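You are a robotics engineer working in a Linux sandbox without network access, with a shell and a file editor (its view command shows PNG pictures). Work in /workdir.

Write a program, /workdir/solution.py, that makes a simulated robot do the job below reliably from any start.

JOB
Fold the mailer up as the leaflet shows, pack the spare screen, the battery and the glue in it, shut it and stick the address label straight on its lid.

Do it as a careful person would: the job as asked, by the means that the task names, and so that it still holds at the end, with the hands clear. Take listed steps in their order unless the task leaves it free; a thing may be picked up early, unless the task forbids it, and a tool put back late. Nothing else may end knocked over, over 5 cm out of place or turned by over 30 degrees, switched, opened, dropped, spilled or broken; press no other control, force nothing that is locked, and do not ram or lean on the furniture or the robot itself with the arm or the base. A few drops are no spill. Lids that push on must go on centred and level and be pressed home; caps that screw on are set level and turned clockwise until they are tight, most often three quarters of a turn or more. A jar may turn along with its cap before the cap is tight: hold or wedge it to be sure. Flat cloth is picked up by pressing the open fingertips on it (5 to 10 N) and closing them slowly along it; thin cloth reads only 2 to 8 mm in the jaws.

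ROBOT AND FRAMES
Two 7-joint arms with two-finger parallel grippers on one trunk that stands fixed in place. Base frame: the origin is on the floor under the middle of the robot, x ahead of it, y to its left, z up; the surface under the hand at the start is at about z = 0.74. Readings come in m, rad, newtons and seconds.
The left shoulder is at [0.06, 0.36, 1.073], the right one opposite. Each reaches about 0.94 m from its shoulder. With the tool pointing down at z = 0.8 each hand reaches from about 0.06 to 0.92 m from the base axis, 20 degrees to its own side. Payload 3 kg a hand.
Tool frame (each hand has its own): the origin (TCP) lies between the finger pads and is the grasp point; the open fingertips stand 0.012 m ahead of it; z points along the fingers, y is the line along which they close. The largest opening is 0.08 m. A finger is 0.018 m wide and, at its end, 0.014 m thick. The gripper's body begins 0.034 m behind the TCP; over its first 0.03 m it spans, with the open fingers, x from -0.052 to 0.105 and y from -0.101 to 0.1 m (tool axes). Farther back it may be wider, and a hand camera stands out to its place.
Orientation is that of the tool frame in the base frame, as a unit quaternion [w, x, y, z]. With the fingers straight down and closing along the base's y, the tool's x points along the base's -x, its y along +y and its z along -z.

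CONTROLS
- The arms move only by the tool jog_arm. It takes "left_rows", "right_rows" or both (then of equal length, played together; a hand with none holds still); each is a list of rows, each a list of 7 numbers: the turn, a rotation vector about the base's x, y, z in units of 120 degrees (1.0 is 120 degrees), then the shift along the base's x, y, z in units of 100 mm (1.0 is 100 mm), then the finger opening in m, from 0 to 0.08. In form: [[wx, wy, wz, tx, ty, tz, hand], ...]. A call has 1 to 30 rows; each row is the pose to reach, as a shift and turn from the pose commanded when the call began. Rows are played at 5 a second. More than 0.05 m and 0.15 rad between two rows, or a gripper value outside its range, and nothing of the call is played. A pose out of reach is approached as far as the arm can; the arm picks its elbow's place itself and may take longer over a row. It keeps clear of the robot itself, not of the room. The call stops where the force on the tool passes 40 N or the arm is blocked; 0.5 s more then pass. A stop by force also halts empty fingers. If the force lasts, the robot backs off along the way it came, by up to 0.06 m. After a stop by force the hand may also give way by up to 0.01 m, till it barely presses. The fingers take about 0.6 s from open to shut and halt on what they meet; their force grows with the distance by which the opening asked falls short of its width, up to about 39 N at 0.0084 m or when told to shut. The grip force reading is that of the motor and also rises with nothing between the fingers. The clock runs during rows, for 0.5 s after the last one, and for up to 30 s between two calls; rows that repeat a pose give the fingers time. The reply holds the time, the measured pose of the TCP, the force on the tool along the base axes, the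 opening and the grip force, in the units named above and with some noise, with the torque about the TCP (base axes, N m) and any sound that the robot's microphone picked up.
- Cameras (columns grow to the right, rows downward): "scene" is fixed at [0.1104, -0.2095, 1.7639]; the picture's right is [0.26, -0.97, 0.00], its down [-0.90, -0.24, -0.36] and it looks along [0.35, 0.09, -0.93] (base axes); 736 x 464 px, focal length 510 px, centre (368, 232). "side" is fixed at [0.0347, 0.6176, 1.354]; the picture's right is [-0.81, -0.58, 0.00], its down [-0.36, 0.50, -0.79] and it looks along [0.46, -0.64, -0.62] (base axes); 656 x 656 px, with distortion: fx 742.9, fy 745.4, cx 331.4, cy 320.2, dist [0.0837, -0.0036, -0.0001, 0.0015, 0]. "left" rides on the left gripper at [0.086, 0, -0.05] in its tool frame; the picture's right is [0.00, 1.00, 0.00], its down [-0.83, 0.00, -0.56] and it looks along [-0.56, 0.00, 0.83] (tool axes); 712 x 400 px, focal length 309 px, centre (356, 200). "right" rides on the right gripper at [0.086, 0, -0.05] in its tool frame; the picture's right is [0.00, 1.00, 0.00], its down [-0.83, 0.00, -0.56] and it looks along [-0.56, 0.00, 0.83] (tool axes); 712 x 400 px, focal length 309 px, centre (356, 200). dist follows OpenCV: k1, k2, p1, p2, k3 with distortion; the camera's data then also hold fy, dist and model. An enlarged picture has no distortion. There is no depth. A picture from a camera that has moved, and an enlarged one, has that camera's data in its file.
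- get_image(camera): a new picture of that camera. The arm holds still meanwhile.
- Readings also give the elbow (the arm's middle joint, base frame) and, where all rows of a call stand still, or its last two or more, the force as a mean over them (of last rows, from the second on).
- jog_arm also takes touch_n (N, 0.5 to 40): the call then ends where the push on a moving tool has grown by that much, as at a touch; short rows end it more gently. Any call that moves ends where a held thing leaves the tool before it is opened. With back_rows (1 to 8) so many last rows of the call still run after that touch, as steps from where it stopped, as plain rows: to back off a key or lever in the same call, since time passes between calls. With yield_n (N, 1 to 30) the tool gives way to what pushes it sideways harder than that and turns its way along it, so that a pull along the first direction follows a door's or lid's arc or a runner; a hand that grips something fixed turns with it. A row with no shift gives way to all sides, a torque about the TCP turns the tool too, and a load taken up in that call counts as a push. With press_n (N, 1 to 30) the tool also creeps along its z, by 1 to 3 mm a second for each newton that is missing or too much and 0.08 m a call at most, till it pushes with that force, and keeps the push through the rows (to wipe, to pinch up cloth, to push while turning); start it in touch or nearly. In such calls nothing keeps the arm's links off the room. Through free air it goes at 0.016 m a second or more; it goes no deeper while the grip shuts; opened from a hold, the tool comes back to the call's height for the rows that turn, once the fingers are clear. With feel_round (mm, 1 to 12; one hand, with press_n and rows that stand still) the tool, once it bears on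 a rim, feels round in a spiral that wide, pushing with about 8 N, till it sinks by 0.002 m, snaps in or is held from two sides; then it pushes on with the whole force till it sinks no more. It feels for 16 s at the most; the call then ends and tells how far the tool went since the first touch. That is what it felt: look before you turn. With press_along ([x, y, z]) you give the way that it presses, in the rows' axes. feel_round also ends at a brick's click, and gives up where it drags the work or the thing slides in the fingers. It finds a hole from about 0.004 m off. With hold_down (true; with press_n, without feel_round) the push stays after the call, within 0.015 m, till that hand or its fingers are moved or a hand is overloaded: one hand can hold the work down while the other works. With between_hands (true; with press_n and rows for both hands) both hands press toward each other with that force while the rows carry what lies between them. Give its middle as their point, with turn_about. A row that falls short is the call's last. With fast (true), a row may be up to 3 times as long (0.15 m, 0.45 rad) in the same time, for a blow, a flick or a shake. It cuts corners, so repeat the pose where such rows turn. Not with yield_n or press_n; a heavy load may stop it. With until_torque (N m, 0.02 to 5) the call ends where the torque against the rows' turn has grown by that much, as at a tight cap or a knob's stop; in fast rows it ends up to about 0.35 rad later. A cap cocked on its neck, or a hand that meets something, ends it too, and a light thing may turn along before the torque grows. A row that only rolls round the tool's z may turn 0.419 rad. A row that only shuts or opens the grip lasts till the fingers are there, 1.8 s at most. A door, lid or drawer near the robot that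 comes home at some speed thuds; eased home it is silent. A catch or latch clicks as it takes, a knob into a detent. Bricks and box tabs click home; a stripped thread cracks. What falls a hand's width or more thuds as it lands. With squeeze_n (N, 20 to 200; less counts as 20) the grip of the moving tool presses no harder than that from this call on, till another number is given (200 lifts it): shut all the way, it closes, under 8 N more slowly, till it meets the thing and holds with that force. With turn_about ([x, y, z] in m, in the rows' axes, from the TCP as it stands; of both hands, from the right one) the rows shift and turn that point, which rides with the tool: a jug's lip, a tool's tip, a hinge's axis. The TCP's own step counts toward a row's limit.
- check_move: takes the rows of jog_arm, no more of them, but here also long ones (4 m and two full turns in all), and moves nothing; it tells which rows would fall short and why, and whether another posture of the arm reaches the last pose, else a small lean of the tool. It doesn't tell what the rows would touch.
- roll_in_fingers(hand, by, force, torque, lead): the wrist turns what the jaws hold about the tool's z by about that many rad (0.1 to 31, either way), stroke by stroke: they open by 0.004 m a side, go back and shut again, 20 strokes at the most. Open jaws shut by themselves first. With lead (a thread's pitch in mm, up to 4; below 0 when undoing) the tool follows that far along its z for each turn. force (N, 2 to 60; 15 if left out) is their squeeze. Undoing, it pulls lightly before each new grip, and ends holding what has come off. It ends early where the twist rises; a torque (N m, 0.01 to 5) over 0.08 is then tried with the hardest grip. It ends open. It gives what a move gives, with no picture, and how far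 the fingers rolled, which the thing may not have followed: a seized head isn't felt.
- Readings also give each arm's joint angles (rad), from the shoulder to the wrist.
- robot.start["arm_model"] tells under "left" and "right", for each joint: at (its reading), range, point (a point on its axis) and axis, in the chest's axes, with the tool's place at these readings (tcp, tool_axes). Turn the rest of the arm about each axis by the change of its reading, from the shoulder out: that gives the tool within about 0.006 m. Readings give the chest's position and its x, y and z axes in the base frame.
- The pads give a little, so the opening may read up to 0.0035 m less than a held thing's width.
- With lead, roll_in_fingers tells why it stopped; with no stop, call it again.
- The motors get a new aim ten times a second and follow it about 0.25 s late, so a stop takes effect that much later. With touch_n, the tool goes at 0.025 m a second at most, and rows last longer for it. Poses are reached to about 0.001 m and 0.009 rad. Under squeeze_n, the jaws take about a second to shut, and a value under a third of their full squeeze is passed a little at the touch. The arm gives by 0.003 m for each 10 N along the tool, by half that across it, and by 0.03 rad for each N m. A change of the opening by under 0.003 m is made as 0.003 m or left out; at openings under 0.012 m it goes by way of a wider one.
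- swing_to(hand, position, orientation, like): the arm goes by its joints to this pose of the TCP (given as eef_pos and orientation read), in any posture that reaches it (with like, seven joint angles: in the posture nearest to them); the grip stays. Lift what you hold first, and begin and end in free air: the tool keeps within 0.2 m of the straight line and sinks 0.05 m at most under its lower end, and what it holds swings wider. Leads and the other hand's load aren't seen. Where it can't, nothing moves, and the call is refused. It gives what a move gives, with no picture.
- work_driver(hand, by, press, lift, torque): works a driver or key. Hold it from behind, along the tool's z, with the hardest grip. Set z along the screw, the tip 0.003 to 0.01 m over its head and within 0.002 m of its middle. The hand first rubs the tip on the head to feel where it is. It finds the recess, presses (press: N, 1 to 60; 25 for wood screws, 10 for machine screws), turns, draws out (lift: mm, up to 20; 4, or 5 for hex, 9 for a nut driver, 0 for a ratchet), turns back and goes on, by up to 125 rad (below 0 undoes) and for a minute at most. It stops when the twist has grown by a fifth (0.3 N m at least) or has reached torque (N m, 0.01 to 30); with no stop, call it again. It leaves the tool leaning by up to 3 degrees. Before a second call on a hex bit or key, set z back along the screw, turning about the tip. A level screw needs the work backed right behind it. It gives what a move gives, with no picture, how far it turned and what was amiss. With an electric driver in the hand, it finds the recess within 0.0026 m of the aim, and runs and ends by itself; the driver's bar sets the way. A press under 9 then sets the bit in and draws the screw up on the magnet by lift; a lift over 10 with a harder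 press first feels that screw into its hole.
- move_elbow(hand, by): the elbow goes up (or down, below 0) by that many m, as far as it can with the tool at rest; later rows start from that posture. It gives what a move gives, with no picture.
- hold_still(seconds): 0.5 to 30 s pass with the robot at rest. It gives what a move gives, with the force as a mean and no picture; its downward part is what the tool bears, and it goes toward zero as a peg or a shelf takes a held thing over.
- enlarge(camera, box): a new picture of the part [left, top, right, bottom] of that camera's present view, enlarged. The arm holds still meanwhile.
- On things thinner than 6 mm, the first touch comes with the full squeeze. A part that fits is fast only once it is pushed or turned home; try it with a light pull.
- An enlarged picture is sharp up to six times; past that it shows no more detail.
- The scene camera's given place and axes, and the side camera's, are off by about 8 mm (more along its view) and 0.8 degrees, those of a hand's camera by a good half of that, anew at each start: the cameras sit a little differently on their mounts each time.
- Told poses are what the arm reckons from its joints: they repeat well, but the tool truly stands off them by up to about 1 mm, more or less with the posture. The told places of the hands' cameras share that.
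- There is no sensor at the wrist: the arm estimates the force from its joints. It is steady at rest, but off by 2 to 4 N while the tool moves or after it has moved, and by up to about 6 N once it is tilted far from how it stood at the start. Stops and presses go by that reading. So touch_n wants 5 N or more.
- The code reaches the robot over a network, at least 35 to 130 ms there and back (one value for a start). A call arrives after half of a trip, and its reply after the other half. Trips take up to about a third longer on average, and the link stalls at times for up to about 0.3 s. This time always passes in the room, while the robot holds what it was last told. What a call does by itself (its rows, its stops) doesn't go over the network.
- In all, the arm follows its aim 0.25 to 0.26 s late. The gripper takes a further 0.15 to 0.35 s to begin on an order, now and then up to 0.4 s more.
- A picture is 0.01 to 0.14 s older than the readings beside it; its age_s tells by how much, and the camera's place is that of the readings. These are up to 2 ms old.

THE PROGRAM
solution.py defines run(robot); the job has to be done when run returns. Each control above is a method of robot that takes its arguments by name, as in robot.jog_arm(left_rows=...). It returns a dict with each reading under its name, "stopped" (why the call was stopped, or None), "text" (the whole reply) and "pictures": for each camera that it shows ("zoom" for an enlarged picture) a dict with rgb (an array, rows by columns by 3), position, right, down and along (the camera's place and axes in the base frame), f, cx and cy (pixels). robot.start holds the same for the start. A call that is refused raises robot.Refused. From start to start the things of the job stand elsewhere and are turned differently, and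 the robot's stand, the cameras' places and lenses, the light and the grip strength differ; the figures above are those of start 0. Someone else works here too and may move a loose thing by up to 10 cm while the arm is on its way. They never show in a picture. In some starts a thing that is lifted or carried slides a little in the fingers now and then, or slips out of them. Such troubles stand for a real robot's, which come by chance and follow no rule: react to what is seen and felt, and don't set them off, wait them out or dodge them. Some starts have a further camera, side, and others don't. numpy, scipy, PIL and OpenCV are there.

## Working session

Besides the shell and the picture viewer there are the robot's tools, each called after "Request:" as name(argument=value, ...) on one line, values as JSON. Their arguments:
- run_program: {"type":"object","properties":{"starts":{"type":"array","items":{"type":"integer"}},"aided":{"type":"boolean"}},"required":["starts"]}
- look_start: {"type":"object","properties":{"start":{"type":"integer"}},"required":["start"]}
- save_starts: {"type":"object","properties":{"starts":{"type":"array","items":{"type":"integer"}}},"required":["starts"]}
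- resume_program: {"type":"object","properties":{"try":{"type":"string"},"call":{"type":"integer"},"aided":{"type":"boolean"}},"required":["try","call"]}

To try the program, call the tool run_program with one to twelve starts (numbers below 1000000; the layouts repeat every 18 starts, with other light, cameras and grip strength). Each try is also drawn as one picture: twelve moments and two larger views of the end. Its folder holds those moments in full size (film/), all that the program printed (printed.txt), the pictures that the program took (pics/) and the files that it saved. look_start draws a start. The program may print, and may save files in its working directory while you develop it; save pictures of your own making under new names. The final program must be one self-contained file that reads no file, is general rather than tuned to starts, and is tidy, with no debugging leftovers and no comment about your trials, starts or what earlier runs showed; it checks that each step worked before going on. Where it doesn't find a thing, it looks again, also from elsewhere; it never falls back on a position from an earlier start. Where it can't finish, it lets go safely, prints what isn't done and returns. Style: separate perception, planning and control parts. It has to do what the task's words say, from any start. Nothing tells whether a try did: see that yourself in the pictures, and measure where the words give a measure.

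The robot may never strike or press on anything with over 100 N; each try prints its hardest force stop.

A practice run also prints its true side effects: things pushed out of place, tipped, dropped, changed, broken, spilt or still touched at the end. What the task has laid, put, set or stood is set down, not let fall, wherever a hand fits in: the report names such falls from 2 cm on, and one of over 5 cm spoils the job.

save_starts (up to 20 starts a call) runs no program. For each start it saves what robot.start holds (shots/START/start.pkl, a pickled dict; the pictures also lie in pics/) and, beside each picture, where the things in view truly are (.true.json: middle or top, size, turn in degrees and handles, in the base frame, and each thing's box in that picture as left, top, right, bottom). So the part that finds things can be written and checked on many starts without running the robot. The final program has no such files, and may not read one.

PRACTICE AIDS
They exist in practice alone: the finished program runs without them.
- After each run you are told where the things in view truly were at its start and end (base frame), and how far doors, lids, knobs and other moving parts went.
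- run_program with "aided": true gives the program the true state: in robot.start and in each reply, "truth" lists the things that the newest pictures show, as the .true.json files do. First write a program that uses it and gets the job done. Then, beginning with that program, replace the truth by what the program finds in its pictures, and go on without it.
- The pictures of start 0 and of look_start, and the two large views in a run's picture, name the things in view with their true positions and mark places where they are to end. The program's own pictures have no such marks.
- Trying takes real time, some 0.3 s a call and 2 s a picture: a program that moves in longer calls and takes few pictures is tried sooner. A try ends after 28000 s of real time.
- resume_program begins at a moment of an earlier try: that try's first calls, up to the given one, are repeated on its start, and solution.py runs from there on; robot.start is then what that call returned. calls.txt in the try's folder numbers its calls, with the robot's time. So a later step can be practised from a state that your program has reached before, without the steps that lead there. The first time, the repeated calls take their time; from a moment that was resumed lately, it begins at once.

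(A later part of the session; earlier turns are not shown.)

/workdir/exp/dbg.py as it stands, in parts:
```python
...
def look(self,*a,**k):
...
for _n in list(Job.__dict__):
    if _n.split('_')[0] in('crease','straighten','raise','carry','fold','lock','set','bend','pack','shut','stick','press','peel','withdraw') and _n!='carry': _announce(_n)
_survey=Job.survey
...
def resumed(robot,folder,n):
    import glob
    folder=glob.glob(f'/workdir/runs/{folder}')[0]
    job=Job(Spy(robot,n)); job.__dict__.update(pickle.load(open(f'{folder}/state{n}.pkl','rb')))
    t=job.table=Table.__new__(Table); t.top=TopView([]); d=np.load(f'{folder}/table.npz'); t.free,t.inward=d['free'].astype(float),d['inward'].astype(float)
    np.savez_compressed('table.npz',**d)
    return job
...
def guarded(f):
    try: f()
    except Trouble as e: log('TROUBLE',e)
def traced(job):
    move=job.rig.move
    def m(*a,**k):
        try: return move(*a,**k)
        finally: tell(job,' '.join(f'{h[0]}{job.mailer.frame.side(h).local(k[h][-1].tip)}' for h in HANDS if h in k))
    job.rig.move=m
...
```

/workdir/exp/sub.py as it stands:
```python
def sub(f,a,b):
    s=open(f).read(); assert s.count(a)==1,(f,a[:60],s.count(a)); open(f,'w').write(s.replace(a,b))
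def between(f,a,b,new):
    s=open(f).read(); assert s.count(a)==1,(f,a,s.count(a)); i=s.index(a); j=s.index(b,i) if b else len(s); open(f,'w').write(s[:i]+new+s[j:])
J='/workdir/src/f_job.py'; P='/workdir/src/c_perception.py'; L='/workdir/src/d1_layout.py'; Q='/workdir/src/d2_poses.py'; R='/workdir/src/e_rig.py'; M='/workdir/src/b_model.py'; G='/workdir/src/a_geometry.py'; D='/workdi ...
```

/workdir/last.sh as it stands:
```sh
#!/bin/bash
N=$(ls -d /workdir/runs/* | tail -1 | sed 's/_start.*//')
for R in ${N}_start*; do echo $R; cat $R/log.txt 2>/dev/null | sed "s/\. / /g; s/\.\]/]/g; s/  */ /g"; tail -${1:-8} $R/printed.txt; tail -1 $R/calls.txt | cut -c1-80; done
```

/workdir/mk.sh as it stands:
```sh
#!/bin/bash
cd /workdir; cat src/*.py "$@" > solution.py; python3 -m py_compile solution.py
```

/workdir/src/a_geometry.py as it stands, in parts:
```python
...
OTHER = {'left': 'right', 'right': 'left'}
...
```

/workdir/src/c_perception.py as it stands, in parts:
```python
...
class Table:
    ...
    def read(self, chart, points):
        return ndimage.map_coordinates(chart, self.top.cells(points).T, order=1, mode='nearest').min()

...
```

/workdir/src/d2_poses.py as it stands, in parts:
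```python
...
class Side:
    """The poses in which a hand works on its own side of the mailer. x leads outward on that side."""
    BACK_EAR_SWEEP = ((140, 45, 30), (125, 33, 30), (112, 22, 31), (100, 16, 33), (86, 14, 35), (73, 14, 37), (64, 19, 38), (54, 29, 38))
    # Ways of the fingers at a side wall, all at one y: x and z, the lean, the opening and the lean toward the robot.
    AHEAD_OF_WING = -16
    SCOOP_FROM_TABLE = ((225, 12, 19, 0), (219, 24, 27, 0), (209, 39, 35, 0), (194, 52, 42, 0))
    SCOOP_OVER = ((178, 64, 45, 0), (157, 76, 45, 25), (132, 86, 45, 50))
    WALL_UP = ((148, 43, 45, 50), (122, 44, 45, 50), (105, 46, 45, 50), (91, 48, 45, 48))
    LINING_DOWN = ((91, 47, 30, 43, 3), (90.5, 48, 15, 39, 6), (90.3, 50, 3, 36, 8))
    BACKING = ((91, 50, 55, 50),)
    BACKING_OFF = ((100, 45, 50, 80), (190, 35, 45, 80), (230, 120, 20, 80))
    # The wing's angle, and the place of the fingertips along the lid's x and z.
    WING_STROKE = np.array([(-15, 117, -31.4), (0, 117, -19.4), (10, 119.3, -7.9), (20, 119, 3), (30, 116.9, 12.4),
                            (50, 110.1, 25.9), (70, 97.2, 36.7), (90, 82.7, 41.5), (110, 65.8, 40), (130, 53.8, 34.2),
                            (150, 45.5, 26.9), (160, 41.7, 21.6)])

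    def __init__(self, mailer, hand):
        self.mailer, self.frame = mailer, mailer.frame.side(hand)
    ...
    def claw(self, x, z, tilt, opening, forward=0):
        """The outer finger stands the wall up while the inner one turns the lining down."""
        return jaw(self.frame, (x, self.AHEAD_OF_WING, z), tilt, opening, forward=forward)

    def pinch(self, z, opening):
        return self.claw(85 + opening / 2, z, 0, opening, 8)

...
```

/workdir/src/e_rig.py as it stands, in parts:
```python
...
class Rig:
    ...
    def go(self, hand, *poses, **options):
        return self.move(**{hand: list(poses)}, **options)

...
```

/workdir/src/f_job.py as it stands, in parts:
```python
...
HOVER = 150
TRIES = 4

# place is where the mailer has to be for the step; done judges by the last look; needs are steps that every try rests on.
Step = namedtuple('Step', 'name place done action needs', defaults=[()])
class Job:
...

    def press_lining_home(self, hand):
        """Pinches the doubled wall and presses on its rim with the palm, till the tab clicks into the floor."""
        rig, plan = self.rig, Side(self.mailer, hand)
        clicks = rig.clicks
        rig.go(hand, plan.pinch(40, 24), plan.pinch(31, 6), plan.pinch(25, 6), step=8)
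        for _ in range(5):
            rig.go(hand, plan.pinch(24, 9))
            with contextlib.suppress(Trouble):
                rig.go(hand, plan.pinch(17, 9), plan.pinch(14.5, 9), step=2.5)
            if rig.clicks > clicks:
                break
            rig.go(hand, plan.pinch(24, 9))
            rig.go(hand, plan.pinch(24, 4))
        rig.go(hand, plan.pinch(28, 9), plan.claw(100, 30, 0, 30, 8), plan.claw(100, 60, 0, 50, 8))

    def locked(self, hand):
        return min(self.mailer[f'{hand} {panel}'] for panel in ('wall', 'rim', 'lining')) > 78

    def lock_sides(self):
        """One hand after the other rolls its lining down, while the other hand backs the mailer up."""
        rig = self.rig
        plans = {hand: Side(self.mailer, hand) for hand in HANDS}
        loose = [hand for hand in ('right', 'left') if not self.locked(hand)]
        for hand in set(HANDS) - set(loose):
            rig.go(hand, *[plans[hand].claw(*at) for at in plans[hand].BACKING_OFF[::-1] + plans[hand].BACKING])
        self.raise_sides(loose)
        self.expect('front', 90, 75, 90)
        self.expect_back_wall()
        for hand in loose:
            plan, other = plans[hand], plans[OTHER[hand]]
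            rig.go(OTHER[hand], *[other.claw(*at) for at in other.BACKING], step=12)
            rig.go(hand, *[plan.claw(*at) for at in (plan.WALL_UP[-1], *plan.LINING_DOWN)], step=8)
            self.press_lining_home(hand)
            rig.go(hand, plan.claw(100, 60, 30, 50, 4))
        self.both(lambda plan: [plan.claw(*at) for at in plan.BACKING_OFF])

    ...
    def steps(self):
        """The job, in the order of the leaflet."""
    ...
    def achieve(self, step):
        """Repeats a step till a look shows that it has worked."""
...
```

```bash
cd /workdir; ./last.sh 3 | cut -c1-220
```

```text
/workdir/runs/146_start9
#354 raise_sides
#355 l[258 -16 126] r[258 -16 126] F~90 box[ 1 -1 2]y-1t0 Liw=29 Riw=28 Lfe=88 Rfe=92 
#356 l[258 -16 46] r[258 -16 46] F~90 B~87 box[ 1 -1 2]y-1t0 Liw=29 Riw=28 Lfe=88 Rfe=92 Rbe=89 
#357 l[238 -16 8] r[238 -16 8] F~90 B~88 box[ 1 -1 2]y-1t0 Liw=29 Riw=28 Lbe=86 Lfe=88 Rfe=92 Rbe=89 
#358 l[238 -16 8] r[238 -16 8] F~90 B~88 box[ 1 -1 2]y-1t0 Liw=29 Riw=28 Lbe=86 Lfe=88 Rfe=92 Rbe=89 
#359 l[231 -16 18] r[231 -16 18] F~90 B~88 box[ 1 -1 2]y-1t0 Liw=29 Riw=28 Lbe=86 Lfe=88 Rfe=92 Rbe=89 
#360 l[220 -16 31] r[220 -16 31] F~90 B~88 box[1 0 1]y-1t0 Liw=35 Riw=36 Lbe=86 Lfe=88 Ltop=2 Rtop=2 Rfe=92 Rbe=89 
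#361 l[204 -16 43] r[204 -16 43] F~90 B~88 box[2 0 2]y-1t0 Liw=43 Riw=44 Lbe=86 Lfe=88 Ltop=4 Low=5 Rtop=5 Row=6 Rfe=92 Rbe=88 
#362 l[187 -16 55] r[187 -16 55] F~90 B~88 box[2 1 1]y-1t0 Liw=56 Riw=56 Lfe=88 Ltop=8 Low=7 Rtop=8 Row=8 Rfe=92 Rbe=88 
#363 l[175 -16 58] r[175 -16 58] F~90 B~88 box[1 0 2]y-1t0 Liw=66 Riw=66 Lfe=88 Ltop=12 Low=14 Rtop=12 Row=16 Rfe=92 Rbe=88 
#364 l[159 -16 59] r[159 -16 59] F~90 B~88 box[1 0 1]y-1t0 Liw=75 Riw=74 Lbe=86 Lfe=88 Ltop=12 Low=26 Rtop=12 Row=28 Rfe=92 Rbe=88 
#365 l[130 -16 61] r[130 -16 61] F~90 B~87 box[1 0 1]y-2t0 Liw=85 Riw=84 Lbe=86 Lfe=88 Ltop=12 Low=40 Rtop=12 Row=42 Rfe=92 Rbe=88 
#366 l[104 -16 62] r[104 -16 62] F~90 B~87 box[1 0 1]y-2t0 Liw=91 Riw=89 Lbe=86 Lfe=88 Ltop=11 Low=56 Rtop=11 Row=58 Rfe=92 Rbe=88 
#367 l[ 87 -16 64] r[ 87 -16 64] F~89 B~88 box[3 1 1]y-2t0 Liw=88 Riw=85 Lbe=87 Lfe=88 Ltop=8 Low=69 Rtop=8 Row=74 Rfe=92 Rbe=88 
#368 l[ 74 -16 65] r[ 74 -16 65] F~90 B~87 box[2 0 1]y-2t0 Liw=74 Riw=72 Lbe=89 Lfe=89 Ltop=5 Low=88 Rtop=5 Row=90 Rfe=92 Rbe=90 
#369 l[ 77 -16 70] F~90 B~87 box[1 0 1]y-2t0 Liw=59 Riw=71 Lbe=89 Lfe=89 Ltop=4 Low=88 Rtop=5 Row=90 Rfe=92 Rbe=90 
#370 r[ 74 -16 65] F~90 B~87 box[1 0 1]y-2t0 Liw=59 Riw=71 Lbe=89 Lfe=89 Ltop=4 Low=88 Rtop=6 Row=90 Rfe=92 Rbe=90 
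#371 r[ 72 -17 58] F~90 B~88 box[1 0 1]y-1t0 Liw=59 Riw=90 Lbe=89 Lfe=89 Ltop=3 Low=88 Rtop=11 Row=90 Rfe=92 Rbe=90 
#372 r[ 72 -17 53] F~90 B~87 box[1 0 1]y-1t0 Liw=59 Riw=108 Lbe=89 Lfe=89 Ltop=3 Low=88 Rtop=10 Row=90 Rfe=92 Rbe=90 
#373 r[ 72 -16 51] F~90 B~88 box[-0 0 1]y-1t0 Liw=58 Riw=118 Lbe=89 Lfe=89 Ltop=3 Low=88 Rtop=10 Row=90 Rfe=92 Rbe=90 
#373 press_lining_home right
#374 r[ 85 -16 40] F~90 B~88 box[7 0 1]y0t0 Liw=63 Riw=140 Lbe=88 Lfe=89 Ltop=4 Low=82 Rtop=12 Row=90 Rfe=90 Rbe=90 
#375 r[ 85 -16 31] F~90 B~88 re[1 0 4]F[ 5 -2 10]o10.2g39 box[2 0 1]y0t0 Liw=61 Riw=127 Lbe=89 Lfe=89 Ltop=3 Low=86 Rtop=48 Row=90 Rfe=90 Rbe=90 
#376 r[ 85 -16 25] F~90 B~88 re[2 0 9]F[11 -5 25]o9.2g21 box[2 0 1]y0t0 Liw=60 Riw=123 Lbe=89 Lfe=89 Ltop=3 Low=86 Rtop=56 Row=90 Rfe=90 Rbe=90 
#377 r[ 85 -16 24] F~89 B~88 re[ 1 -0 3]F[ 5 -2 11]o10.2g8 box[1 0 1]y0t0 Liw=60 Riw=121 Lbe=89 Lfe=89 Ltop=3 Low=87 Rtop=56 Row=90 Rfe=90 Rbe=90 
#378 r[ 85 -16 17] F~90 B~88 re[ 1 -0 10]F[ 8 -6 29]o10.3g10 box[1 0 2]y0t0 Liw=60 Riw=117 Lbe=89 Lfe=89 Ltop=3 Low=87 Rtop=61 Row=90 Rfe=90 Rbe=90 
#379 r[ 85 -16 14] F~90 B~88 re[ 0 -0 11]F[10 -7 32]o10.6g10 box[1 0 2]y0t0 Liw=60 Riw=109 Lbe=89 Lfe=89 Ltop=3 Low=87 Rtop=69 Row=90 Rfe=90 Rbe=90 
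#380 r[ 85 -16 24] F~90 B~87 re[ 1 -0 2]F[ 4 -2 7]o10.5g9 box[1 0 1]y0t0 Liw=60 Riw=109 Lbe=89 Lfe=89 Ltop=3 Low=87 Rtop=69 Row=90 Rfe=90 Rbe=90 
#381 r[ 85 -16 24] F~90 B~87 re[ 0 -0 2]F[ 3 -2 7]o9.0g31 box[-0 0 1]y0t0 Liw=58 Riw=112 Lbe=89 Lfe=89 Ltop=3 Low=88 Rtop=68 Row=90 Rfe=90 Rbe=90 
#382 r[ 85 -16 24] F~90 B~87 box[-0 0 1]y0t0 Liw=58 Riw=115 Lbe=89 Lfe=89 Ltop=3 Low=88 Rtop=64 Row=90 Rfe=90 Rbe=90 
 #383 heard: click
#383 r[ 85 -16 17] F~90 B~87 re[0 0 8]F[ 5 -5 21]o9.6g5 box[-0 0 2]y0t0 Liw=58 Riw=98 Lbe=89 Lfe=89 Ltop=3 Low=88 Rtop=82 Row=90 Rfe=89 Rbe=89 
#384 r[ 85 -16 14] F~90 B~87 re[0 0 9]F[ 4 -5 25]o9.7g6 box[-0 0 2]y0t0 Liw=58 Riw=91 Lbe=89 Lfe=89 Ltop=3 Low=88 Rtop=90 Row=90 Rfe=89 Rbe=89 
#385 r[ 85 -16 28] F~88 B~86 box[1 0 4]y0t1 Liw=59 Riw=92 Lbe=89 Lfe=89 Ltop=4 Low=89 Rtop=89 Row=90 Rfe=89 Rbe=89 
#386 r[ 85 -16 30] F~90 B~88 box[3 0 1]y0t0 Liw=61 Riw=92 Lbe=89 Lfe=89 Ltop=4 Low=86 Rtop=88 Row=90 Rfe=89 Rbe=89 
#387 r[ 75 -16 60] F~90 B~88 box[4 0 1]y0t0 Liw=62 Riw=92 Lbe=89 Lfe=89 Ltop=4 Low=84 Rtop=88 Row=90 Rfe=89 Rbe=89 
rim 88/92
387 789.0 s jog_arm
```

```bash
cd /workdir; cat > /tmp/e.py <<'EOF'
exec(open('exp/sub.py').read())
between(J,"    def press_lining_home(self, hand):","    def locked(self, hand):",'''    def press_lining_home(self, hand):
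        """Rolls the lining down, pinches the doubled wall and presses on its rim with the palm, till the tab clicks in."""
        rig, plan = self.rig, Side(self.mailer, hand)
        way, clicks = [plan.claw(*at) for at in (plan.WALL_UP[-1], *plan.LINING_DOWN)] + [plan.pinch(40, 24)], rig.clicks
        rig.go(hand, *way, plan.pinch(31, 6), plan.pinch(25, 6), step=8)
        for _ in range(PRESSES):
            rig.go(hand, plan.pinch(24, 9))
            with contextlib.suppress(Trouble):
                rig.go(hand, plan.pinch(17, 9), plan.pinch(14.5, 9), step=2.5)
            rig.go(hand, plan.pinch(24, 9))
            if rig.clicks > clicks:
                break
            rig.go(hand, plan.pinch(24, 4))
        rig.go(hand, plan.pinch(24, 24))
        rig.go(hand, *way[::-1], step=8)

''')
sub(J,"""            plan, other = plans[hand], plans[OTHER[hand]]
            rig.go(OTHER[hand], *[other.claw(*at) for at in other.BACKING], step=12)
            rig.go(hand, *[plan.claw(*at) for at in (plan.WALL_UP[-1], *plan.LINING_DOWN)], step=8)
            self.press_lining_home(hand)
            rig.go(hand, plan.claw(100, 60, 30, 50, 4))
""","""            rig.go(OTHER[hand], plans[OTHER[hand]].claw(*Side.BACKING), step=12)
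            self.press_lining_home(hand)
""")
sub(J,"plans[hand].BACKING_OFF[::-1] + plans[hand].BACKING])","(*Side.BACKING_OFF[::-1], Side.BACKING)])")
sub(Q,"BACKING = ((91, 50, 55, 50),)","BACKING = (91, 50, 55, 50)")
sub(J,"TRIES = 4\n","TRIES = 4\nPRESSES = 5\n")
EOF
python3 /tmp/e.py
cat > exp/t2.py <<'EOF'
def main(robot):
    global PRESSES
    job=resumed(robot,'142_start9',353); rig=job.rig
    S=[s for s in job.steps() if 'lock' in s.name][0]
    PRESSES=0
    move=rig.move; traced(job)
    job.lock_sides(); rig.move=move; job.look()
    p=Job.press_lining_home
    def one(self,hand):
        global PRESSES
        PRESSES=5 if hand=='right' or job.locked('right') else 0
        p(self,hand)
    Job.press_lining_home=one
    job.achieve(S)
def run(robot): guarded(lambda: main(robot))
EOF
./mk.sh exp/dbg.py exp/t2.py
```

```text
(no output)
```

Request:
resume_program(try="142_start9", call=353, aided=true)

```text
start 9: the program ran to its end; ended at 893 s after 73 calls; force stops 0; side effects: none; picture: runs/147_start9/film.png
truly, at the start (base frame, m): mailer middle [0.473, -0.015, 0.741], turned 127.0 degrees; spare screen middle [0.601, 0.174, 0.748], turned -12.0 degrees; mailer inside top [0.47, -0.018, 0.743], turned 127.0 degrees; battery middle [0.47, 0.315, 0.748], turned 137.0 degrees; glue middle [0.648, 0.372, 0.749], turned -92.0 degrees; address label middle [0.606, -0.382, 0.815], turned -84.0 degrees; mailer left outer wall middle [0.547, -0.112, 0.741], turned to -0.0 degrees (shut 90.0, open 0.0); mailer left wall top middle [0.569, -0.14, 0.741], turned to -0.0 degrees (shut 90.0, open 0.0); mailer left back ear middle [0.474, -0.149, 0.741], turned to 0.0 degrees (shut 90.0, open 0.0); mailer left inner wall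 middle [0.59, -0.168, 0.741], turned to -0.0 degrees (shut 90.0, open 0.0); mailer left front ear middle [0.601, -0.051, 0.741], turned to -0.0 degrees (shut 90.0, open 0.0); mailer back wall middle [0.408, -0.065, 0.741], turned to -0.0 degrees (shut 90.0, open 0.0); mailer front wall middle [0.538, 0.034, 0.741], turned to 0.0 degrees (shut 90.0, open 0.0); mailer left lid wing middle [0.407, -0.193, 0.741], turned to 0.0 degrees (shut 90.0, open 0.0); mailer lid middle [0.345, -0.113, 0.741], turned to -0.0 degrees (shut 90.0, open 0.0); mailer right back ear middle [0.345, 0.021, 0.741], turned to 0.0 degrees (shut 90.0, open 0.0)
truly, at the end (base frame, m): mailer middle [0.448, 0.025, 0.741], turned -90.0 degrees; spare screen middle [0.762, 0.341, 0.748], turned 0.0 degrees; mailer inside top [0.452, 0.025, 0.743], turned -90.0 degrees; battery middle [0.4, 0.517, 0.748], turned 90.0 degrees; glue middle [0.642, 0.58, 0.749], turned 0.0 degrees; address label middle [0.606, -0.382, 0.815], turned -84.0 degrees; mailer left lid wing middle [0.494, 0.126, 0.853], turned to 0.0 degrees (shut 90.0, open 0.0); mailer tuck flap middle [0.482, 0.025, 0.929], turned to 12.2 degrees (shut 90.0, open 0.0); mailer right lid wing middle [0.494, -0.076, 0.853], turned to 0.0 degrees (shut 90.0, open 0.0); mailer left wall top middle [0.448, 0.11, 0.807], turned to 89.6 degrees (shut 90.0, open 0.0); mailer lid middle [0.494, 0.025, 0.854], turned to 5.2 degrees (shut 90.0, open 0.0); mailer left outer wall middle [0.448, 0.113, 0.774], turned to 89.6 degrees (shut 90.0, open 0.0); mailer right wall top middle [0.448, -0.06, 0.807], turned to 79.4 degrees (shut 90.0, open 0.0); mailer left inner wall middle [0.448, 0.106, 0.775], turned to 89.7 degrees (shut 90.0, open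 0.0); mailer left back ear middle [0.476, 0.11, 0.773], turned to 89.4 degrees (shut 90.0, open 0.0); mailer left front ear middle [0.421, 0.11, 0.772], turned to 89.4 degrees (shut 90.0, open 0.0)
truly, parts that move: mailer left outer wall turns from 90 (shut) to 0 (open) degrees: -0 at the start, -0 to 90.5 on the way, 89.6 at the end; mailer left wall top turns from 90 (shut) to 0 (open) degrees: -0 at the start, -0.4 to 90.9 on the way, 89.6 at the end; mailer left back ear turns from 90 (shut) to 0 (open) degrees: 0 at the start, 0 to 90 on the way, 89.4 at the end; mailer left inner wall turns from 90 (shut) to 0 (open) degrees: -0 at the start, -0 to 125 on the way, 89.7 at the end; mailer left front ear turns from 90 (shut) to 0 (open) degrees: -0 at the start, -0 to 90.1 on the way, 89.4 at the end; mailer back wall turns from 90 (shut) to 0 (open) degrees: -0 at the start, -0 to 88.6 on the way, 88.6 at the end; mailer front wall turns from 90 (shut) to 0 (open) degrees: 0 at the start, 0 to 90.2 on the way, 90.2 at the end; mailer left lid wing turns from 90 (shut) to 0 (open) degrees: 0 at the start, 0 to 0 on the way, 0 at the end
```

```bash
cd /workdir; ./last.sh 3 | cut -c1-220
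```

```text
/workdir/runs/147_start9
#354 lock_sides
#354 raise_sides
#355 l[238 -16 8] r[238 -16 8] box[ 1 -1 2]y-1t0 Liw=29 Riw=28 Lbe=86 Lfe=88 Rfe=92 Rbe=89 
#356 l[ 74 -16 65] r[ 74 -16 65] box[1 1 1]y-1t0 Liw=72 Riw=72 Lbe=89 Lfe=89 Ltop=6 Low=89 Rtop=6 Row=90 Rfe=92 Rbe=89 
#357 l[ 77 -16 70] box[1 1 1]y-1t0 Liw=58 Riw=71 Lbe=89 Lfe=89 Ltop=4 Low=88 Rtop=6 Row=90 Rfe=92 Rbe=90 
#357 press_lining_home right
#358 r[ 85 -16 25] re[1 1 6]F[ 5 -1 16]o8.9g22 box[1 0 1]y0t0 Liw=58 Riw=121 Lbe=89 Lfe=89 Ltop=4 Low=87 Rtop=58 Row=90 Rfe=90 Rbe=90 
#359 r[ 85 -16 24] re[-1 0 4]F[ 1 -2 10]o24.1g1 box[7 0 1]y0t0 Liw=61 Riw=109 Lbe=89 Lfe=89 Ltop=5 Low=83 Rtop=52 Row=90 Rfe=90 Rbe=89 
#360 r[ 74 -16 65] box[-0 0 4]y0t2 Liw=56 Riw=72 Lbe=90 Lfe=90 Ltop=4 Low=90 Rtop=27 Row=87 Rfe=89 Rbe=89 
rim 27/72
#361 r[ 77 -16 70] box[-1 0 1]y0t0 Liw=55 Riw=71 Lbe=90 Lfe=90 Ltop=3 Low=90 Rtop=27 Row=86 Rfe=89 Rbe=89 
#361 press_lining_home left
#362 l[ 85 -16 25] le[-1 1 4]F[-4 1 14]o11.1g14 box[-2 0 1]y0t0 Liw=125 Riw=71 Lbe=90 Lfe=90 Ltop=50 Low=90 Rtop=27 Row=85 Rfe=90 Rbe=89 
#363 l[ 85 -16 24] le[1 0 4]F[ 0 1 12]o23.8g0 box[-5 0 2]y-1t0 Liw=110 Riw=71 Lbe=90 Lfe=90 Ltop=53 Low=90 Rtop=27 Row=82 Rfe=90 Rbe=89 
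#364 l[ 74 -16 65] box[ 1 -2 8]y0t5 Liw=74 Riw=71 Lbe=89 Lfe=89 Ltop=26 Low=85 Rtop=27 Row=90 Rfe=90 Rbe=90 
rim 26/74
#365 l[192 -16 134] r[192 -16 134] box[-3 -8 1]y-1t0 Liw=71 Riw=71 Lbe=86 Lfe=88 Ltop=25 Low=51 Rtop=27 Row=51 
#375 look 443,25,-90 s0.87 err 2,0,0 F=89 B=86 LID=6(6) Low=50(51) Ltop=30(25) Liw=49(71) Row=58(51) Rtop=53(27) Riw=59(71) Rbe=96(89) |F16
#375 straighten_back
#391 look 442,25,-90 s0.87 err 1,-1,0 B=88 LID=7(6) Ltop=30(25) Liw=49(71) Row=58(51) Rtop=53(27) Riw=59(71) Rbe=96(89) |F13
#391 lock_sides
#391 raise_sides
#394 press_lining_home right
 #401 heard: click
rim 80/99
#405 press_lining_home left
 #412 heard: click
rim 90/90
#426 look 449,26,-90 s0.90 err 1,1,0 F=90 B=90 LID=6(5) Low=90(90) Ltop=90(90) Liw=90(90) Row=92(90) Rtop=90(79) Riw=90(100) Rfe=95(89) Rbe=96(89) |F33
426 893.1 s jog_arm
```

```bash
cd /workdir; cat > /tmp/e.py <<'EOF'
exec(open('exp/sub.py').read())
between(J,"    def press_lining_home(self, hand):","    def locked(self, hand):",'''    def press_rim(self, hand):
        rig, plan = self.rig, Side(self.mailer, hand)
        rig.go(hand, plan.pinch(24, 9))
        with contextlib.suppress(Trouble):
            rig.go(hand, plan.pinch(17, 9), plan.pinch(14.5, 9), step=2.5)
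        rig.go(hand, plan.pinch(24, 9))

    def press_lining_home(self, hand):
        """Rolls the lining down, pinches the doubled wall and presses on its rim with the palm, till the tab clicks in."""
        rig, plan = self.rig, Side(self.mailer, hand)
        way, clicks = [plan.claw(*at) for at in (plan.WALL_UP[-1], *plan.LINING_DOWN)] + [plan.pinch(40, 24)], rig.clicks
        rig.go(hand, *way, plan.pinch(31, 6), plan.pinch(25, 6), step=8)
        for _ in range(5):
            self.press_rim(hand)
            if rig.clicks > clicks:
                break
            rig.go(hand, plan.pinch(24, 4))
        self.press_rim(hand)
        rig.go(hand, plan.pinch(24, 24))
        rig.go(hand, *way[::-1], step=8)

''')
sub(J,"TRIES = 4\nPRESSES = 5\n","TRIES = 4\n")
sub(D,"and _n!='carry'","and _n not in('carry','press_rim')")
EOF
python3 /tmp/e.py; ./mk.sh exp/dbg.py; cat exp/brief.py
```

```text
import sys,re
R=sys.argv[1]; out=[]; steps=[]
for l in open(R+'/log.txt'):
    l=l.strip()
    m=re.match(r'#(\d+) (\w+)(.*)',l)
    if m and m[2]=='look':
        F=int(re.search(r'\|F(\d+)',l)[1]); e=re.search(r'err (\S+)',l); s=float(re.search(r' s(\d\.\d+)',l)[1])
        bad=F>36 or ' in ' in l or 'gap' in l or 'tilt' in l or s<0.66 or (e and max(abs(int(v)) for v in e[1].split(','))>2) or any(abs(int(a)-int(b))>9 for a,b in re.findall(r'=(-?\d+)\((-?\d+)\)',l))
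        out.append('\n'+l+'\n' if bad else f'@{m[1]}')
    elif m and m[2]=='STOP':
        if 'left the tool' in l: out.append('~')
        else: out.append('[STOP'+m[1]+re.sub(r'stopped in |the force on the tool | hand','',m[3])[:28]+']')
    elif m and m[2]=='heard': out.append('('+l.split(': ')[1][:5]+')')
    elif m and m[2] not in('fold','raise_sides','press_wall_down'): out.append(''.join(w[:2] for w in m[2].split('_'))+''.join('.'+w[0] for w in m[3].split()))
    elif not m: out.append('\n'+l+'\n')
print(re.sub(r'\s*\n\s*','\n',' '.join(out)).strip())
print(open(R+"/printed.txt").read().strip().split("\n")[-1][:100])
```

Request:
run_program(starts=[8,9,5,2], aided=true)

```text
start 8: the program ran to its end; ended at 1313 s after 625 calls; force stops 5, the hardest at 42 N; side effects: none; picture: runs/148_start8/film.png
truly, at the start (base frame, m): mailer middle [0.467, -0.15, 0.741], turned -29.0 degrees; spare screen middle [0.279, 0.196, 0.748], turned 94.0 degrees; mailer inside top [0.469, -0.147, 0.743], turned -29.0 degrees; battery middle [0.417, 0.206, 0.748], turned 31.0 degrees; glue middle [0.527, 0.197, 0.749], turned -110.0 degrees; address label middle [0.402, -0.449, 0.815], turned -104.0 degrees; mailer right front ear middle [0.522, -0.271, 0.741], turned to -0.0 degrees (shut 90.0, open 0.0); mailer front wall middle [0.428, -0.222, 0.741], turned to 0.0 degrees (shut 90.0, open 0.0); mailer right outer wall middle [0.573, -0.208, 0.741], turned to -0.0 degrees (shut 90.0, open 0.0); mailer tuck flap middle [0.58, 0.058, 0.741], turned to -0.0 degrees (shut 90.0, open 0.0); sealed ampelvo carton middle [0.817, 0.335, 0.791], turned -92.0 degrees; mailer right wall top middle [0.604, -0.225, 0.741], turned to -0.0 degrees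 (shut 90.0, open 0.0); mailer right inner wall middle [0.635, -0.242, 0.741], turned to -0.0 degrees (shut 90.0, open 0.0); mailer right back ear middle [0.598, -0.131, 0.741], turned to 0.0 degrees (shut 90.0, open 0.0); mailer back wall middle [0.506, -0.079, 0.741], turned to -0.0 degrees (shut 90.0, open 0.0); label feeder middle [0.442, -0.459, 0.777], turned -104.0 degrees
truly, at the end (base frame, m): mailer middle [0.376, -0.008, 0.741], turned -82.0 degrees; spare screen middle [0.378, -0.017, 0.751], turned 99.0 degrees; mailer inside top [0.38, -0.007, 0.743], turned -82.0 degrees; battery middle [0.378, -0.008, 0.767], turned 98.0 degrees; glue middle [0.376, -0.008, 0.784], turned -82.0 degrees; address label middle [0.391, -0.005, 0.814], turned -81.0 degrees; mailer right wall top middle [0.388, -0.092, 0.807], turned to 87.9 degrees (shut 90.0, open 0.0); mailer left wall top middle [0.364, 0.077, 0.807], turned to 87.9 degrees (shut 90.0, open 0.0); mailer right lid wing middle [0.386, -0.081, 0.791], turned to 96.1 degrees (shut 90.0, open 0.0); label feeder middle [0.442, -0.459, 0.777], turned -104.0 degrees; mailer right outer wall middle [0.389, -0.095, 0.774], turned to 89.6 degrees (shut 90.0, open 0.0); mailer right back ear middle [0.415, -0.088, 0.773], turned to 89.4 degrees (shut 90.0, open 0.0); mailer right inner wall middle [0.387, -0.088, 0.775], turned to 91.5 degrees (shut 90.0, open 0.0); mailer left lid wing middle [0.364, 0.066, 0.791], turned to 94.9 degrees (shut 90.0, open 0.0); mailer right front ear middle [0.361, -0.096, 0.773], turned to 89.4 degrees (shut 90.0, open 0.0); mailer left back ear middle [0.391, 0.081, 0.773], turned to 89.4 degrees (shut 90.0, open 0.0)
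truly, parts that move: mailer right front ear turns from 90 (shut) to 0 (open) degrees: -0 at the start, -46.3 to 154.5 on the way, 89.4 at the end; mailer front wall turns from 90 (shut) to 0 (open) degrees: 0 at the start, 0 to 151.1 on the way, 89.5 at the end; mailer right outer wall turns from 90 (shut) to 0 (open) degrees: -0 at the start, -0.1 to 90.5 on the way, 89.6 at the end; mailer tuck flap turns from 90 (shut) to 0 (open) degrees: -0 at the start, -0 to 113.9 on the way, 97.5 at the end; mailer right wall top turns from 90 (shut) to 0 (open) degrees: -0 at the start, -1 to 91.2 on the way, 87.9 at the end; mailer right inner wall turns from 90 (shut) to 0 (open) degrees: -0 at the start, -0 to 122.6 on the way, 91.5 at the end; mailer right back ear turns from 90 (shut) to 0 (open) degrees: 0 at the start, -43.1 to 147.9 on the way, 89.4 at the end; mailer back wall turns from 90 (shut) to 0 (open) degrees: -0 at the start, -0 to 151.9 on the way, 89.6 at the end
Drawing back, as the label is not in the hand
Drawing back, as a move was cut short: stopped in row 6 (left hand): the force on the tool passed its limit at 42 N
The mailer is folded, packed, shut and labelled.

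start 9: the program ran to its end; ended at 1310 s after 606 calls; force stops 0; side effects: none; picture: runs/148_start9/film.png
truly, at the start (base frame, m): mailer middle [0.473, -0.015, 0.741], turned 127.0 degrees; spare screen middle [0.601, 0.174, 0.748], turned -12.0 degrees; mailer inside top [0.47, -0.018, 0.743], turned 127.0 degrees; battery middle [0.47, 0.315, 0.748], turned 137.0 degrees; glue middle [0.648, 0.372, 0.749], turned -92.0 degrees; address label middle [0.606, -0.382, 0.815], turned -84.0 degrees; mailer left outer wall middle [0.547, -0.112, 0.741], turned to -0.0 degrees (shut 90.0, open 0.0); mailer left wall top middle [0.569, -0.14, 0.741], turned to -0.0 degrees (shut 90.0, open 0.0); mailer left back ear middle [0.474, -0.149, 0.741], turned to 0.0 degrees (shut 90.0, open 0.0); mailer left inner wall middle [0.59, -0.168, 0.741], turned to -0.0 degrees (shut 90.0, open 0.0); mailer left front ear middle [0.601, -0.051, 0.741], turned to -0.0 degrees (shut 90.0, open 0.0); mailer back wall middle [0.408, -0.065, 0.741], turned to -0.0 degrees (shut 90.0, open 0.0); mailer front wall middle [0.538, 0.034, 0.741], turned to 0.0 degrees (shut 90.0, open 0.0); mailer left lid wing middle [0.407, -0.193, 0.741], turned to 0.0 degrees (shut 90.0, open 0.0); mailer lid middle [0.345, -0.113, 0.741], turned to -0.0 degrees (shut 90.0, open 0.0); mailer right back ear middle [0.345, 0.021, 0.741], turned to 0.0 degrees (shut 90.0, open 0.0)
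truly, at the end (base frame, m): mailer middle [0.44, 0.022, 0.741], turned -89.0 degrees; spare screen middle [0.441, 0.026, 0.751], turned -89.0 degrees; mailer inside top [0.444, 0.022, 0.743], turned -89.0 degrees; battery middle [0.443, 0.024, 0.767], turned 91.0 degrees; glue middle [0.443, 0.021, 0.784], turned -88.0 degrees; address label middle [0.443, 0.023, 0.806], turned -89.0 degrees; mailer left wall top middle [0.439, 0.107, 0.807], turned to 88.9 degrees (shut 90.0, open 0.0); mailer right wall top middle [0.442, -0.063, 0.807], turned to 88.4 degrees (shut 90.0, open 0.0); mailer left outer wall middle [0.439, 0.111, 0.774], turned to 89.6 degrees (shut 90.0, open 0.0); mailer left lid wing middle [0.441, 0.097, 0.781], turned to 95.4 degrees (shut 90.0, open 0.0); mailer left inner wall middle [0.439, 0.104, 0.775], turned to 90.5 degrees (shut 90.0, open 0.0); mailer left back ear middle [0.466, 0.108, 0.772], turned to 89.4 degrees (shut 90.0, open 0.0); mailer left front ear middle [0.411, 0.107, 0.773], turned to 89.4 degrees (shut 90.0, open 0.0); mailer right outer wall middle [0.442, -0.066, 0.774], turned to 89.6 degrees (shut 90.0, open 0.0); mailer right lid wing middle [0.444, -0.055, 0.781], turned to 90.3 degrees (shut 90.0, open 0.0); mailer right inner wall middle [0.442, -0.059, 0.775], turned to 90.9 degrees (shut 90.0, open 0.0)
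truly, parts that move: mailer left outer wall turns from 90 (shut) to 0 (open) degrees: -0 at the start, -0.2 to 90.4 on the way, 89.6 at the end; mailer left wall top turns from 90 (shut) to 0 (open) degrees: -0 at the start, -0.7 to 92 on the way, 88.9 at the end; mailer left back ear turns from 90 (shut) to 0 (open) degrees: 0 at the start, -42.6 to 150 on the way, 89.4 at the end; mailer left inner wall turns from 90 (shut) to 0 (open) degrees: -0 at the start, -0 to 122.9 on the way, 90.5 at the end; mailer left front ear turns from 90 (shut) to 0 (open) degrees: -0 at the start, -57 to 151 on the way, 89.4 at the end; mailer back wall turns from 90 (shut) to 0 (open) degrees: -0 at the start, -0 to 151.7 on the way, 91.2 at the end; mailer front wall turns from 90 (shut) to 0 (open) degrees: 0 at the start, 0 to 150.1 on the way, 89.2 at the end; mailer left lid wing turns from 90 (shut) to 0 (open) degrees: 0 at the start, 0 to 162 on the way, 95.4 at the end
Drawing back, as the label is not in the hand
The mailer is folded, packed, shut and labelled.

start 5: the program ran to its end; ended at 1385 s after 630 calls; force stops 1, the hardest at 40 N; side effects: none; picture: runs/148_start5/film.png
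truly, at the start (base frame, m): mailer middle [0.67, -0.112, 0.741], turned 68.0 degrees; spare screen middle [0.399, 0.184, 0.748], turned -177.0 degrees; mailer inside top [0.666, -0.111, 0.743], turned 68.0 degrees; battery middle [0.572, 0.224, 0.748], turned 61.0 degrees; glue middle [0.724, 0.252, 0.749], turned 98.0 degrees; address label middle [0.578, -0.385, 0.815], turned -112.0 degrees; label feeder middle [0.616, -0.401, 0.777], turned -112.0 degrees; mailer left wall top middle [0.611, -0.258, 0.741], turned to -0.0 degrees (shut 90.0, open 0.0); mailer left inner wall middle [0.598, -0.29, 0.741], turned to -0.0 degrees (shut 90.0, open 0.0); mailer left outer wall middle [0.624, -0.224, 0.741], turned to -0.0 degrees (shut 90.0, open 0.0); mailer left front ear middle [0.704, -0.241, 0.741], turned to -0.0 degrees (shut 90.0, open 0.0); mailer right inner wall middle [0.742, 0.065, 0.741], turned to -0.0 degrees (shut 90.0, open 0.0); mailer right lid wing middle [0.559, 0.041, 0.741], turned to 0.0 degrees (shut 90.0, open 0.0); mailer left back ear middle [0.556, -0.181, 0.741], turned to 0.0 degrees (shut 90.0, open 0.0); mailer right back ear middle [0.636, 0.016, 0.741], turned to 0.0 degrees (shut 90.0, open 0.0); mailer right wall top middle [0.729, 0.033, 0.741], turned to -0.0 degrees (shut 90.0, open 0.0)
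truly, at the end (base frame, m): mailer middle [0.482, 0.029, 0.741], turned -88.0 degrees; spare screen middle [0.483, 0.031, 0.751], turned 93.0 degrees; mailer inside top [0.486, 0.03, 0.743], turned -88.0 degrees; battery middle [0.486, 0.027, 0.767], turned 92.0 degrees; glue middle [0.486, 0.027, 0.784], turned 93.0 degrees; address label middle [0.48, 0.031, 0.806], turned -89.0 degrees; mailer left wall top middle [0.479, 0.115, 0.807], turned to 88.2 degrees (shut 90.0, open 0.0); mailer left outer wall middle [0.479, 0.118, 0.774], turned to 89.6 degrees (shut 90.0, open 0.0); mailer left lid wing middle [0.481, 0.104, 0.781], turned to 95.3 degrees (shut 90.0, open 0.0); mailer left front ear middle [0.451, 0.113, 0.773], turned to 89.4 degrees (shut 90.0, open 0.0); mailer left inner wall middle [0.479, 0.111, 0.775], turned to 91.2 degrees (shut 90.0, open 0.0); mailer right wall top middle [0.486, -0.056, 0.807], turned to 89.3 degrees (shut 90.0, open 0.0); mailer left back ear middle [0.506, 0.116, 0.772], turned to 89.4 degrees (shut 90.0, open 0.0); mailer lid middle [0.483, 0.029, 0.804], turned to 91.5 degrees (shut 90.0, open 0.0); label feeder middle [0.616, -0.4, 0.777], turned -112.0 degrees; mailer right outer wall middle [0.486, -0.059, 0.774], turned to 89.6 degrees (shut 90.0, open 0.0)
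truly, parts that move: mailer left wall top turns from 90 (shut) to 0 (open) degrees: -0 at the start, -0.5 to 91.5 on the way, 88.2 at the end; mailer left inner wall turns from 90 (shut) to 0 (open) degrees: -0 at the start, -0 to 123.3 on the way, 91.2 at the end; mailer left outer wall turns from 90 (shut) to 0 (open) degrees: -0 at the start, -0.4 to 90.5 on the way, 89.6 at the end; mailer left front ear turns from 90 (shut) to 0 (open) degrees: -0 at the start, -55.3 to 149.4 on the way, 89.4 at the end; mailer right inner wall turns from 90 (shut) to 0 (open) degrees: -0 at the start, -0 to 120.7 on the way, 90 at the end; mailer right lid wing turns from 90 (shut) to 0 (open) degrees: 0 at the start, -0.8 to 157.3 on the way, 92.9 at the end; mailer left back ear turns from 90 (shut) to 0 (open) degrees: 0 at the start, -34.5 to 150.1 on the way, 89.4 at the end; mailer right back ear turns from 90 (shut) to 0 (open) degrees: 0 at the start, -34.5 to 150 on the way, 89.4 at the end
Drawing back, as the label is not in the hand
Drawing back, as the label is not in the hand
Drawing back, as the label is not in the hand
The mailer is folded, packed, shut and labelled.

start 2: the program ran to its end; ended at 841 s after 395 calls; force stops 2, the hardest at 40 N; side effects: none; picture: runs/148_start2/film.png
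truly, at the start (base frame, m): mailer middle [0.545, -0.087, 0.741], turned -106.0 degrees; spare screen middle [0.489, 0.268, 0.748], turned -91.0 degrees; mailer inside top [0.549, -0.088, 0.743], turned -106.0 degrees; battery middle [0.759, 0.155, 0.748], turned 168.0 degrees; glue middle [0.662, 0.393, 0.749], turned 37.0 degrees; address label middle [0.553, -0.402, 0.815], turned -57.0 degrees; mailer right wall top middle [0.502, -0.238, 0.741], turned to -0.0 degrees (shut 90.0, open 0.0); mailer right outer wall middle [0.512, -0.203, 0.741], turned to -0.0 degrees (shut 90.0, open 0.0); mailer right inner wall middle [0.493, -0.271, 0.741], turned to -0.0 degrees (shut 90.0, open 0.0); mailer right back ear middle [0.593, -0.211, 0.741], turned to 0.0 degrees (shut 90.0, open 0.0); label feeder middle [0.587, -0.379, 0.777], turned -57.0 degrees; mailer right front ear middle [0.439, -0.167, 0.741], turned to -0.0 degrees (shut 90.0, open 0.0); mailer right lid wing middle [0.672, -0.228, 0.741], turned to 0.0 degrees (shut 90.0, open 0.0); mailer back wall middle [0.624, -0.109, 0.741], turned to -0.0 degrees (shut 90.0, open 0.0); mailer front wall middle [0.467, -0.065, 0.741], turned to 0.0 degrees (shut 90.0, open 0.0); mailer lid middle [0.7, -0.131, 0.741], turned to -0.0 degrees (shut 90.0, open 0.0)
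truly, at the end (base frame, m): mailer middle [0.45, -0.011, 0.79], turned -33.0 degrees; spare screen middle [0.546, 0.52, 0.748], turned 0.0 degrees; mailer inside top [0.451, -0.01, 0.786], turned -33.0 degrees; battery middle [0.766, 0.54, 0.748], turned 179.0 degrees; glue middle [0.662, 0.393, 0.749], turned 37.0 degrees; address label middle [0.553, -0.402, 0.815], turned -57.0 degrees; mailer right front ear middle [0.537, -0.034, 0.822], turned to 89.0 degrees (shut 90.0, open 0.0); mailer right wall top middle [0.589, -0.037, 0.796], turned to 26.9 degrees (shut 90.0, open 0.0); mailer left inner wall middle [0.37, 0.133, 0.799], turned to 42.4 degrees (shut 90.0, open 0.0); mailer left front ear middle [0.393, 0.059, 0.822], turned to 87.3 degrees (shut 90.0, open 0.0); mailer front wall middle [0.464, 0.011, 0.843], turned to 88.5 degrees (shut 90.0, open 0.0); mailer right inner wall middle [0.578, -0.006, 0.799], turned to 69.2 degrees (shut 90.0, open 0.0); mailer right outer wall middle [0.555, -0.049, 0.793], turned to 50.6 degrees (shut 90.0, open 0.0); mailer left wall top middle [0.357, 0.102, 0.795], turned to 0.9 degrees (shut 90.0, open 0.0); mailer left outer wall middle [0.367, 0.068, 0.793], turned to 41.2 degrees (shut 90.0, open 0.0); mailer tuck flap middle [0.554, 0.151, 0.758], turned to 10.7 degrees (shut 90.0, open 0.0)
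truly, parts that move: mailer right wall top turns from 90 (shut) to 0 (open) degrees: -0 at the start, -0.8 to 58.6 on the way, 26.9 at the end; mailer right outer wall turns from 90 (shut) to 0 (open) degrees: -0 at the start, -0.1 to 90.4 on the way, 50.6 at the end; mailer right inner wall turns from 90 (shut) to 0 (open) degrees: -0 at the start, -0 to 121.5 on the way, 69.2 at the end; mailer right back ear turns from 90 (shut) to 0 (open) degrees: 0 at the start, -28.3 to 150.9 on the way, 87.6 at the end; mailer right front ear turns from 90 (shut) to 0 (open) degrees: -0 at the start, -47.4 to 156.2 on the way, 89 at the end; mailer right lid wing turns from 90 (shut) to 0 (open) degrees: 0 at the start, 0 to 1.1 on the way, 1.1 at the end; mailer back wall turns from 90 (shut) to 0 (open) degrees: -0 at the start, -0.2 to 148.4 on the way, 83.3 at the end; mailer front wall turns from 90 (shut) to 0 (open) degrees: 0 at the start, 0 to 150.9 on the way, 88.5 at the end
Drawing back, as a move was cut short: stopped in row 1 (right hand): the force on the tool passed its limit at 40 N
Giving up, as the mailer is not to be seen
Not done: lock the side walls, fold the tuck flap, fold the left wing, fold the right wing, pack the spare screen, pack the battery, pack the glue, shut the lid, stick the label on
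```

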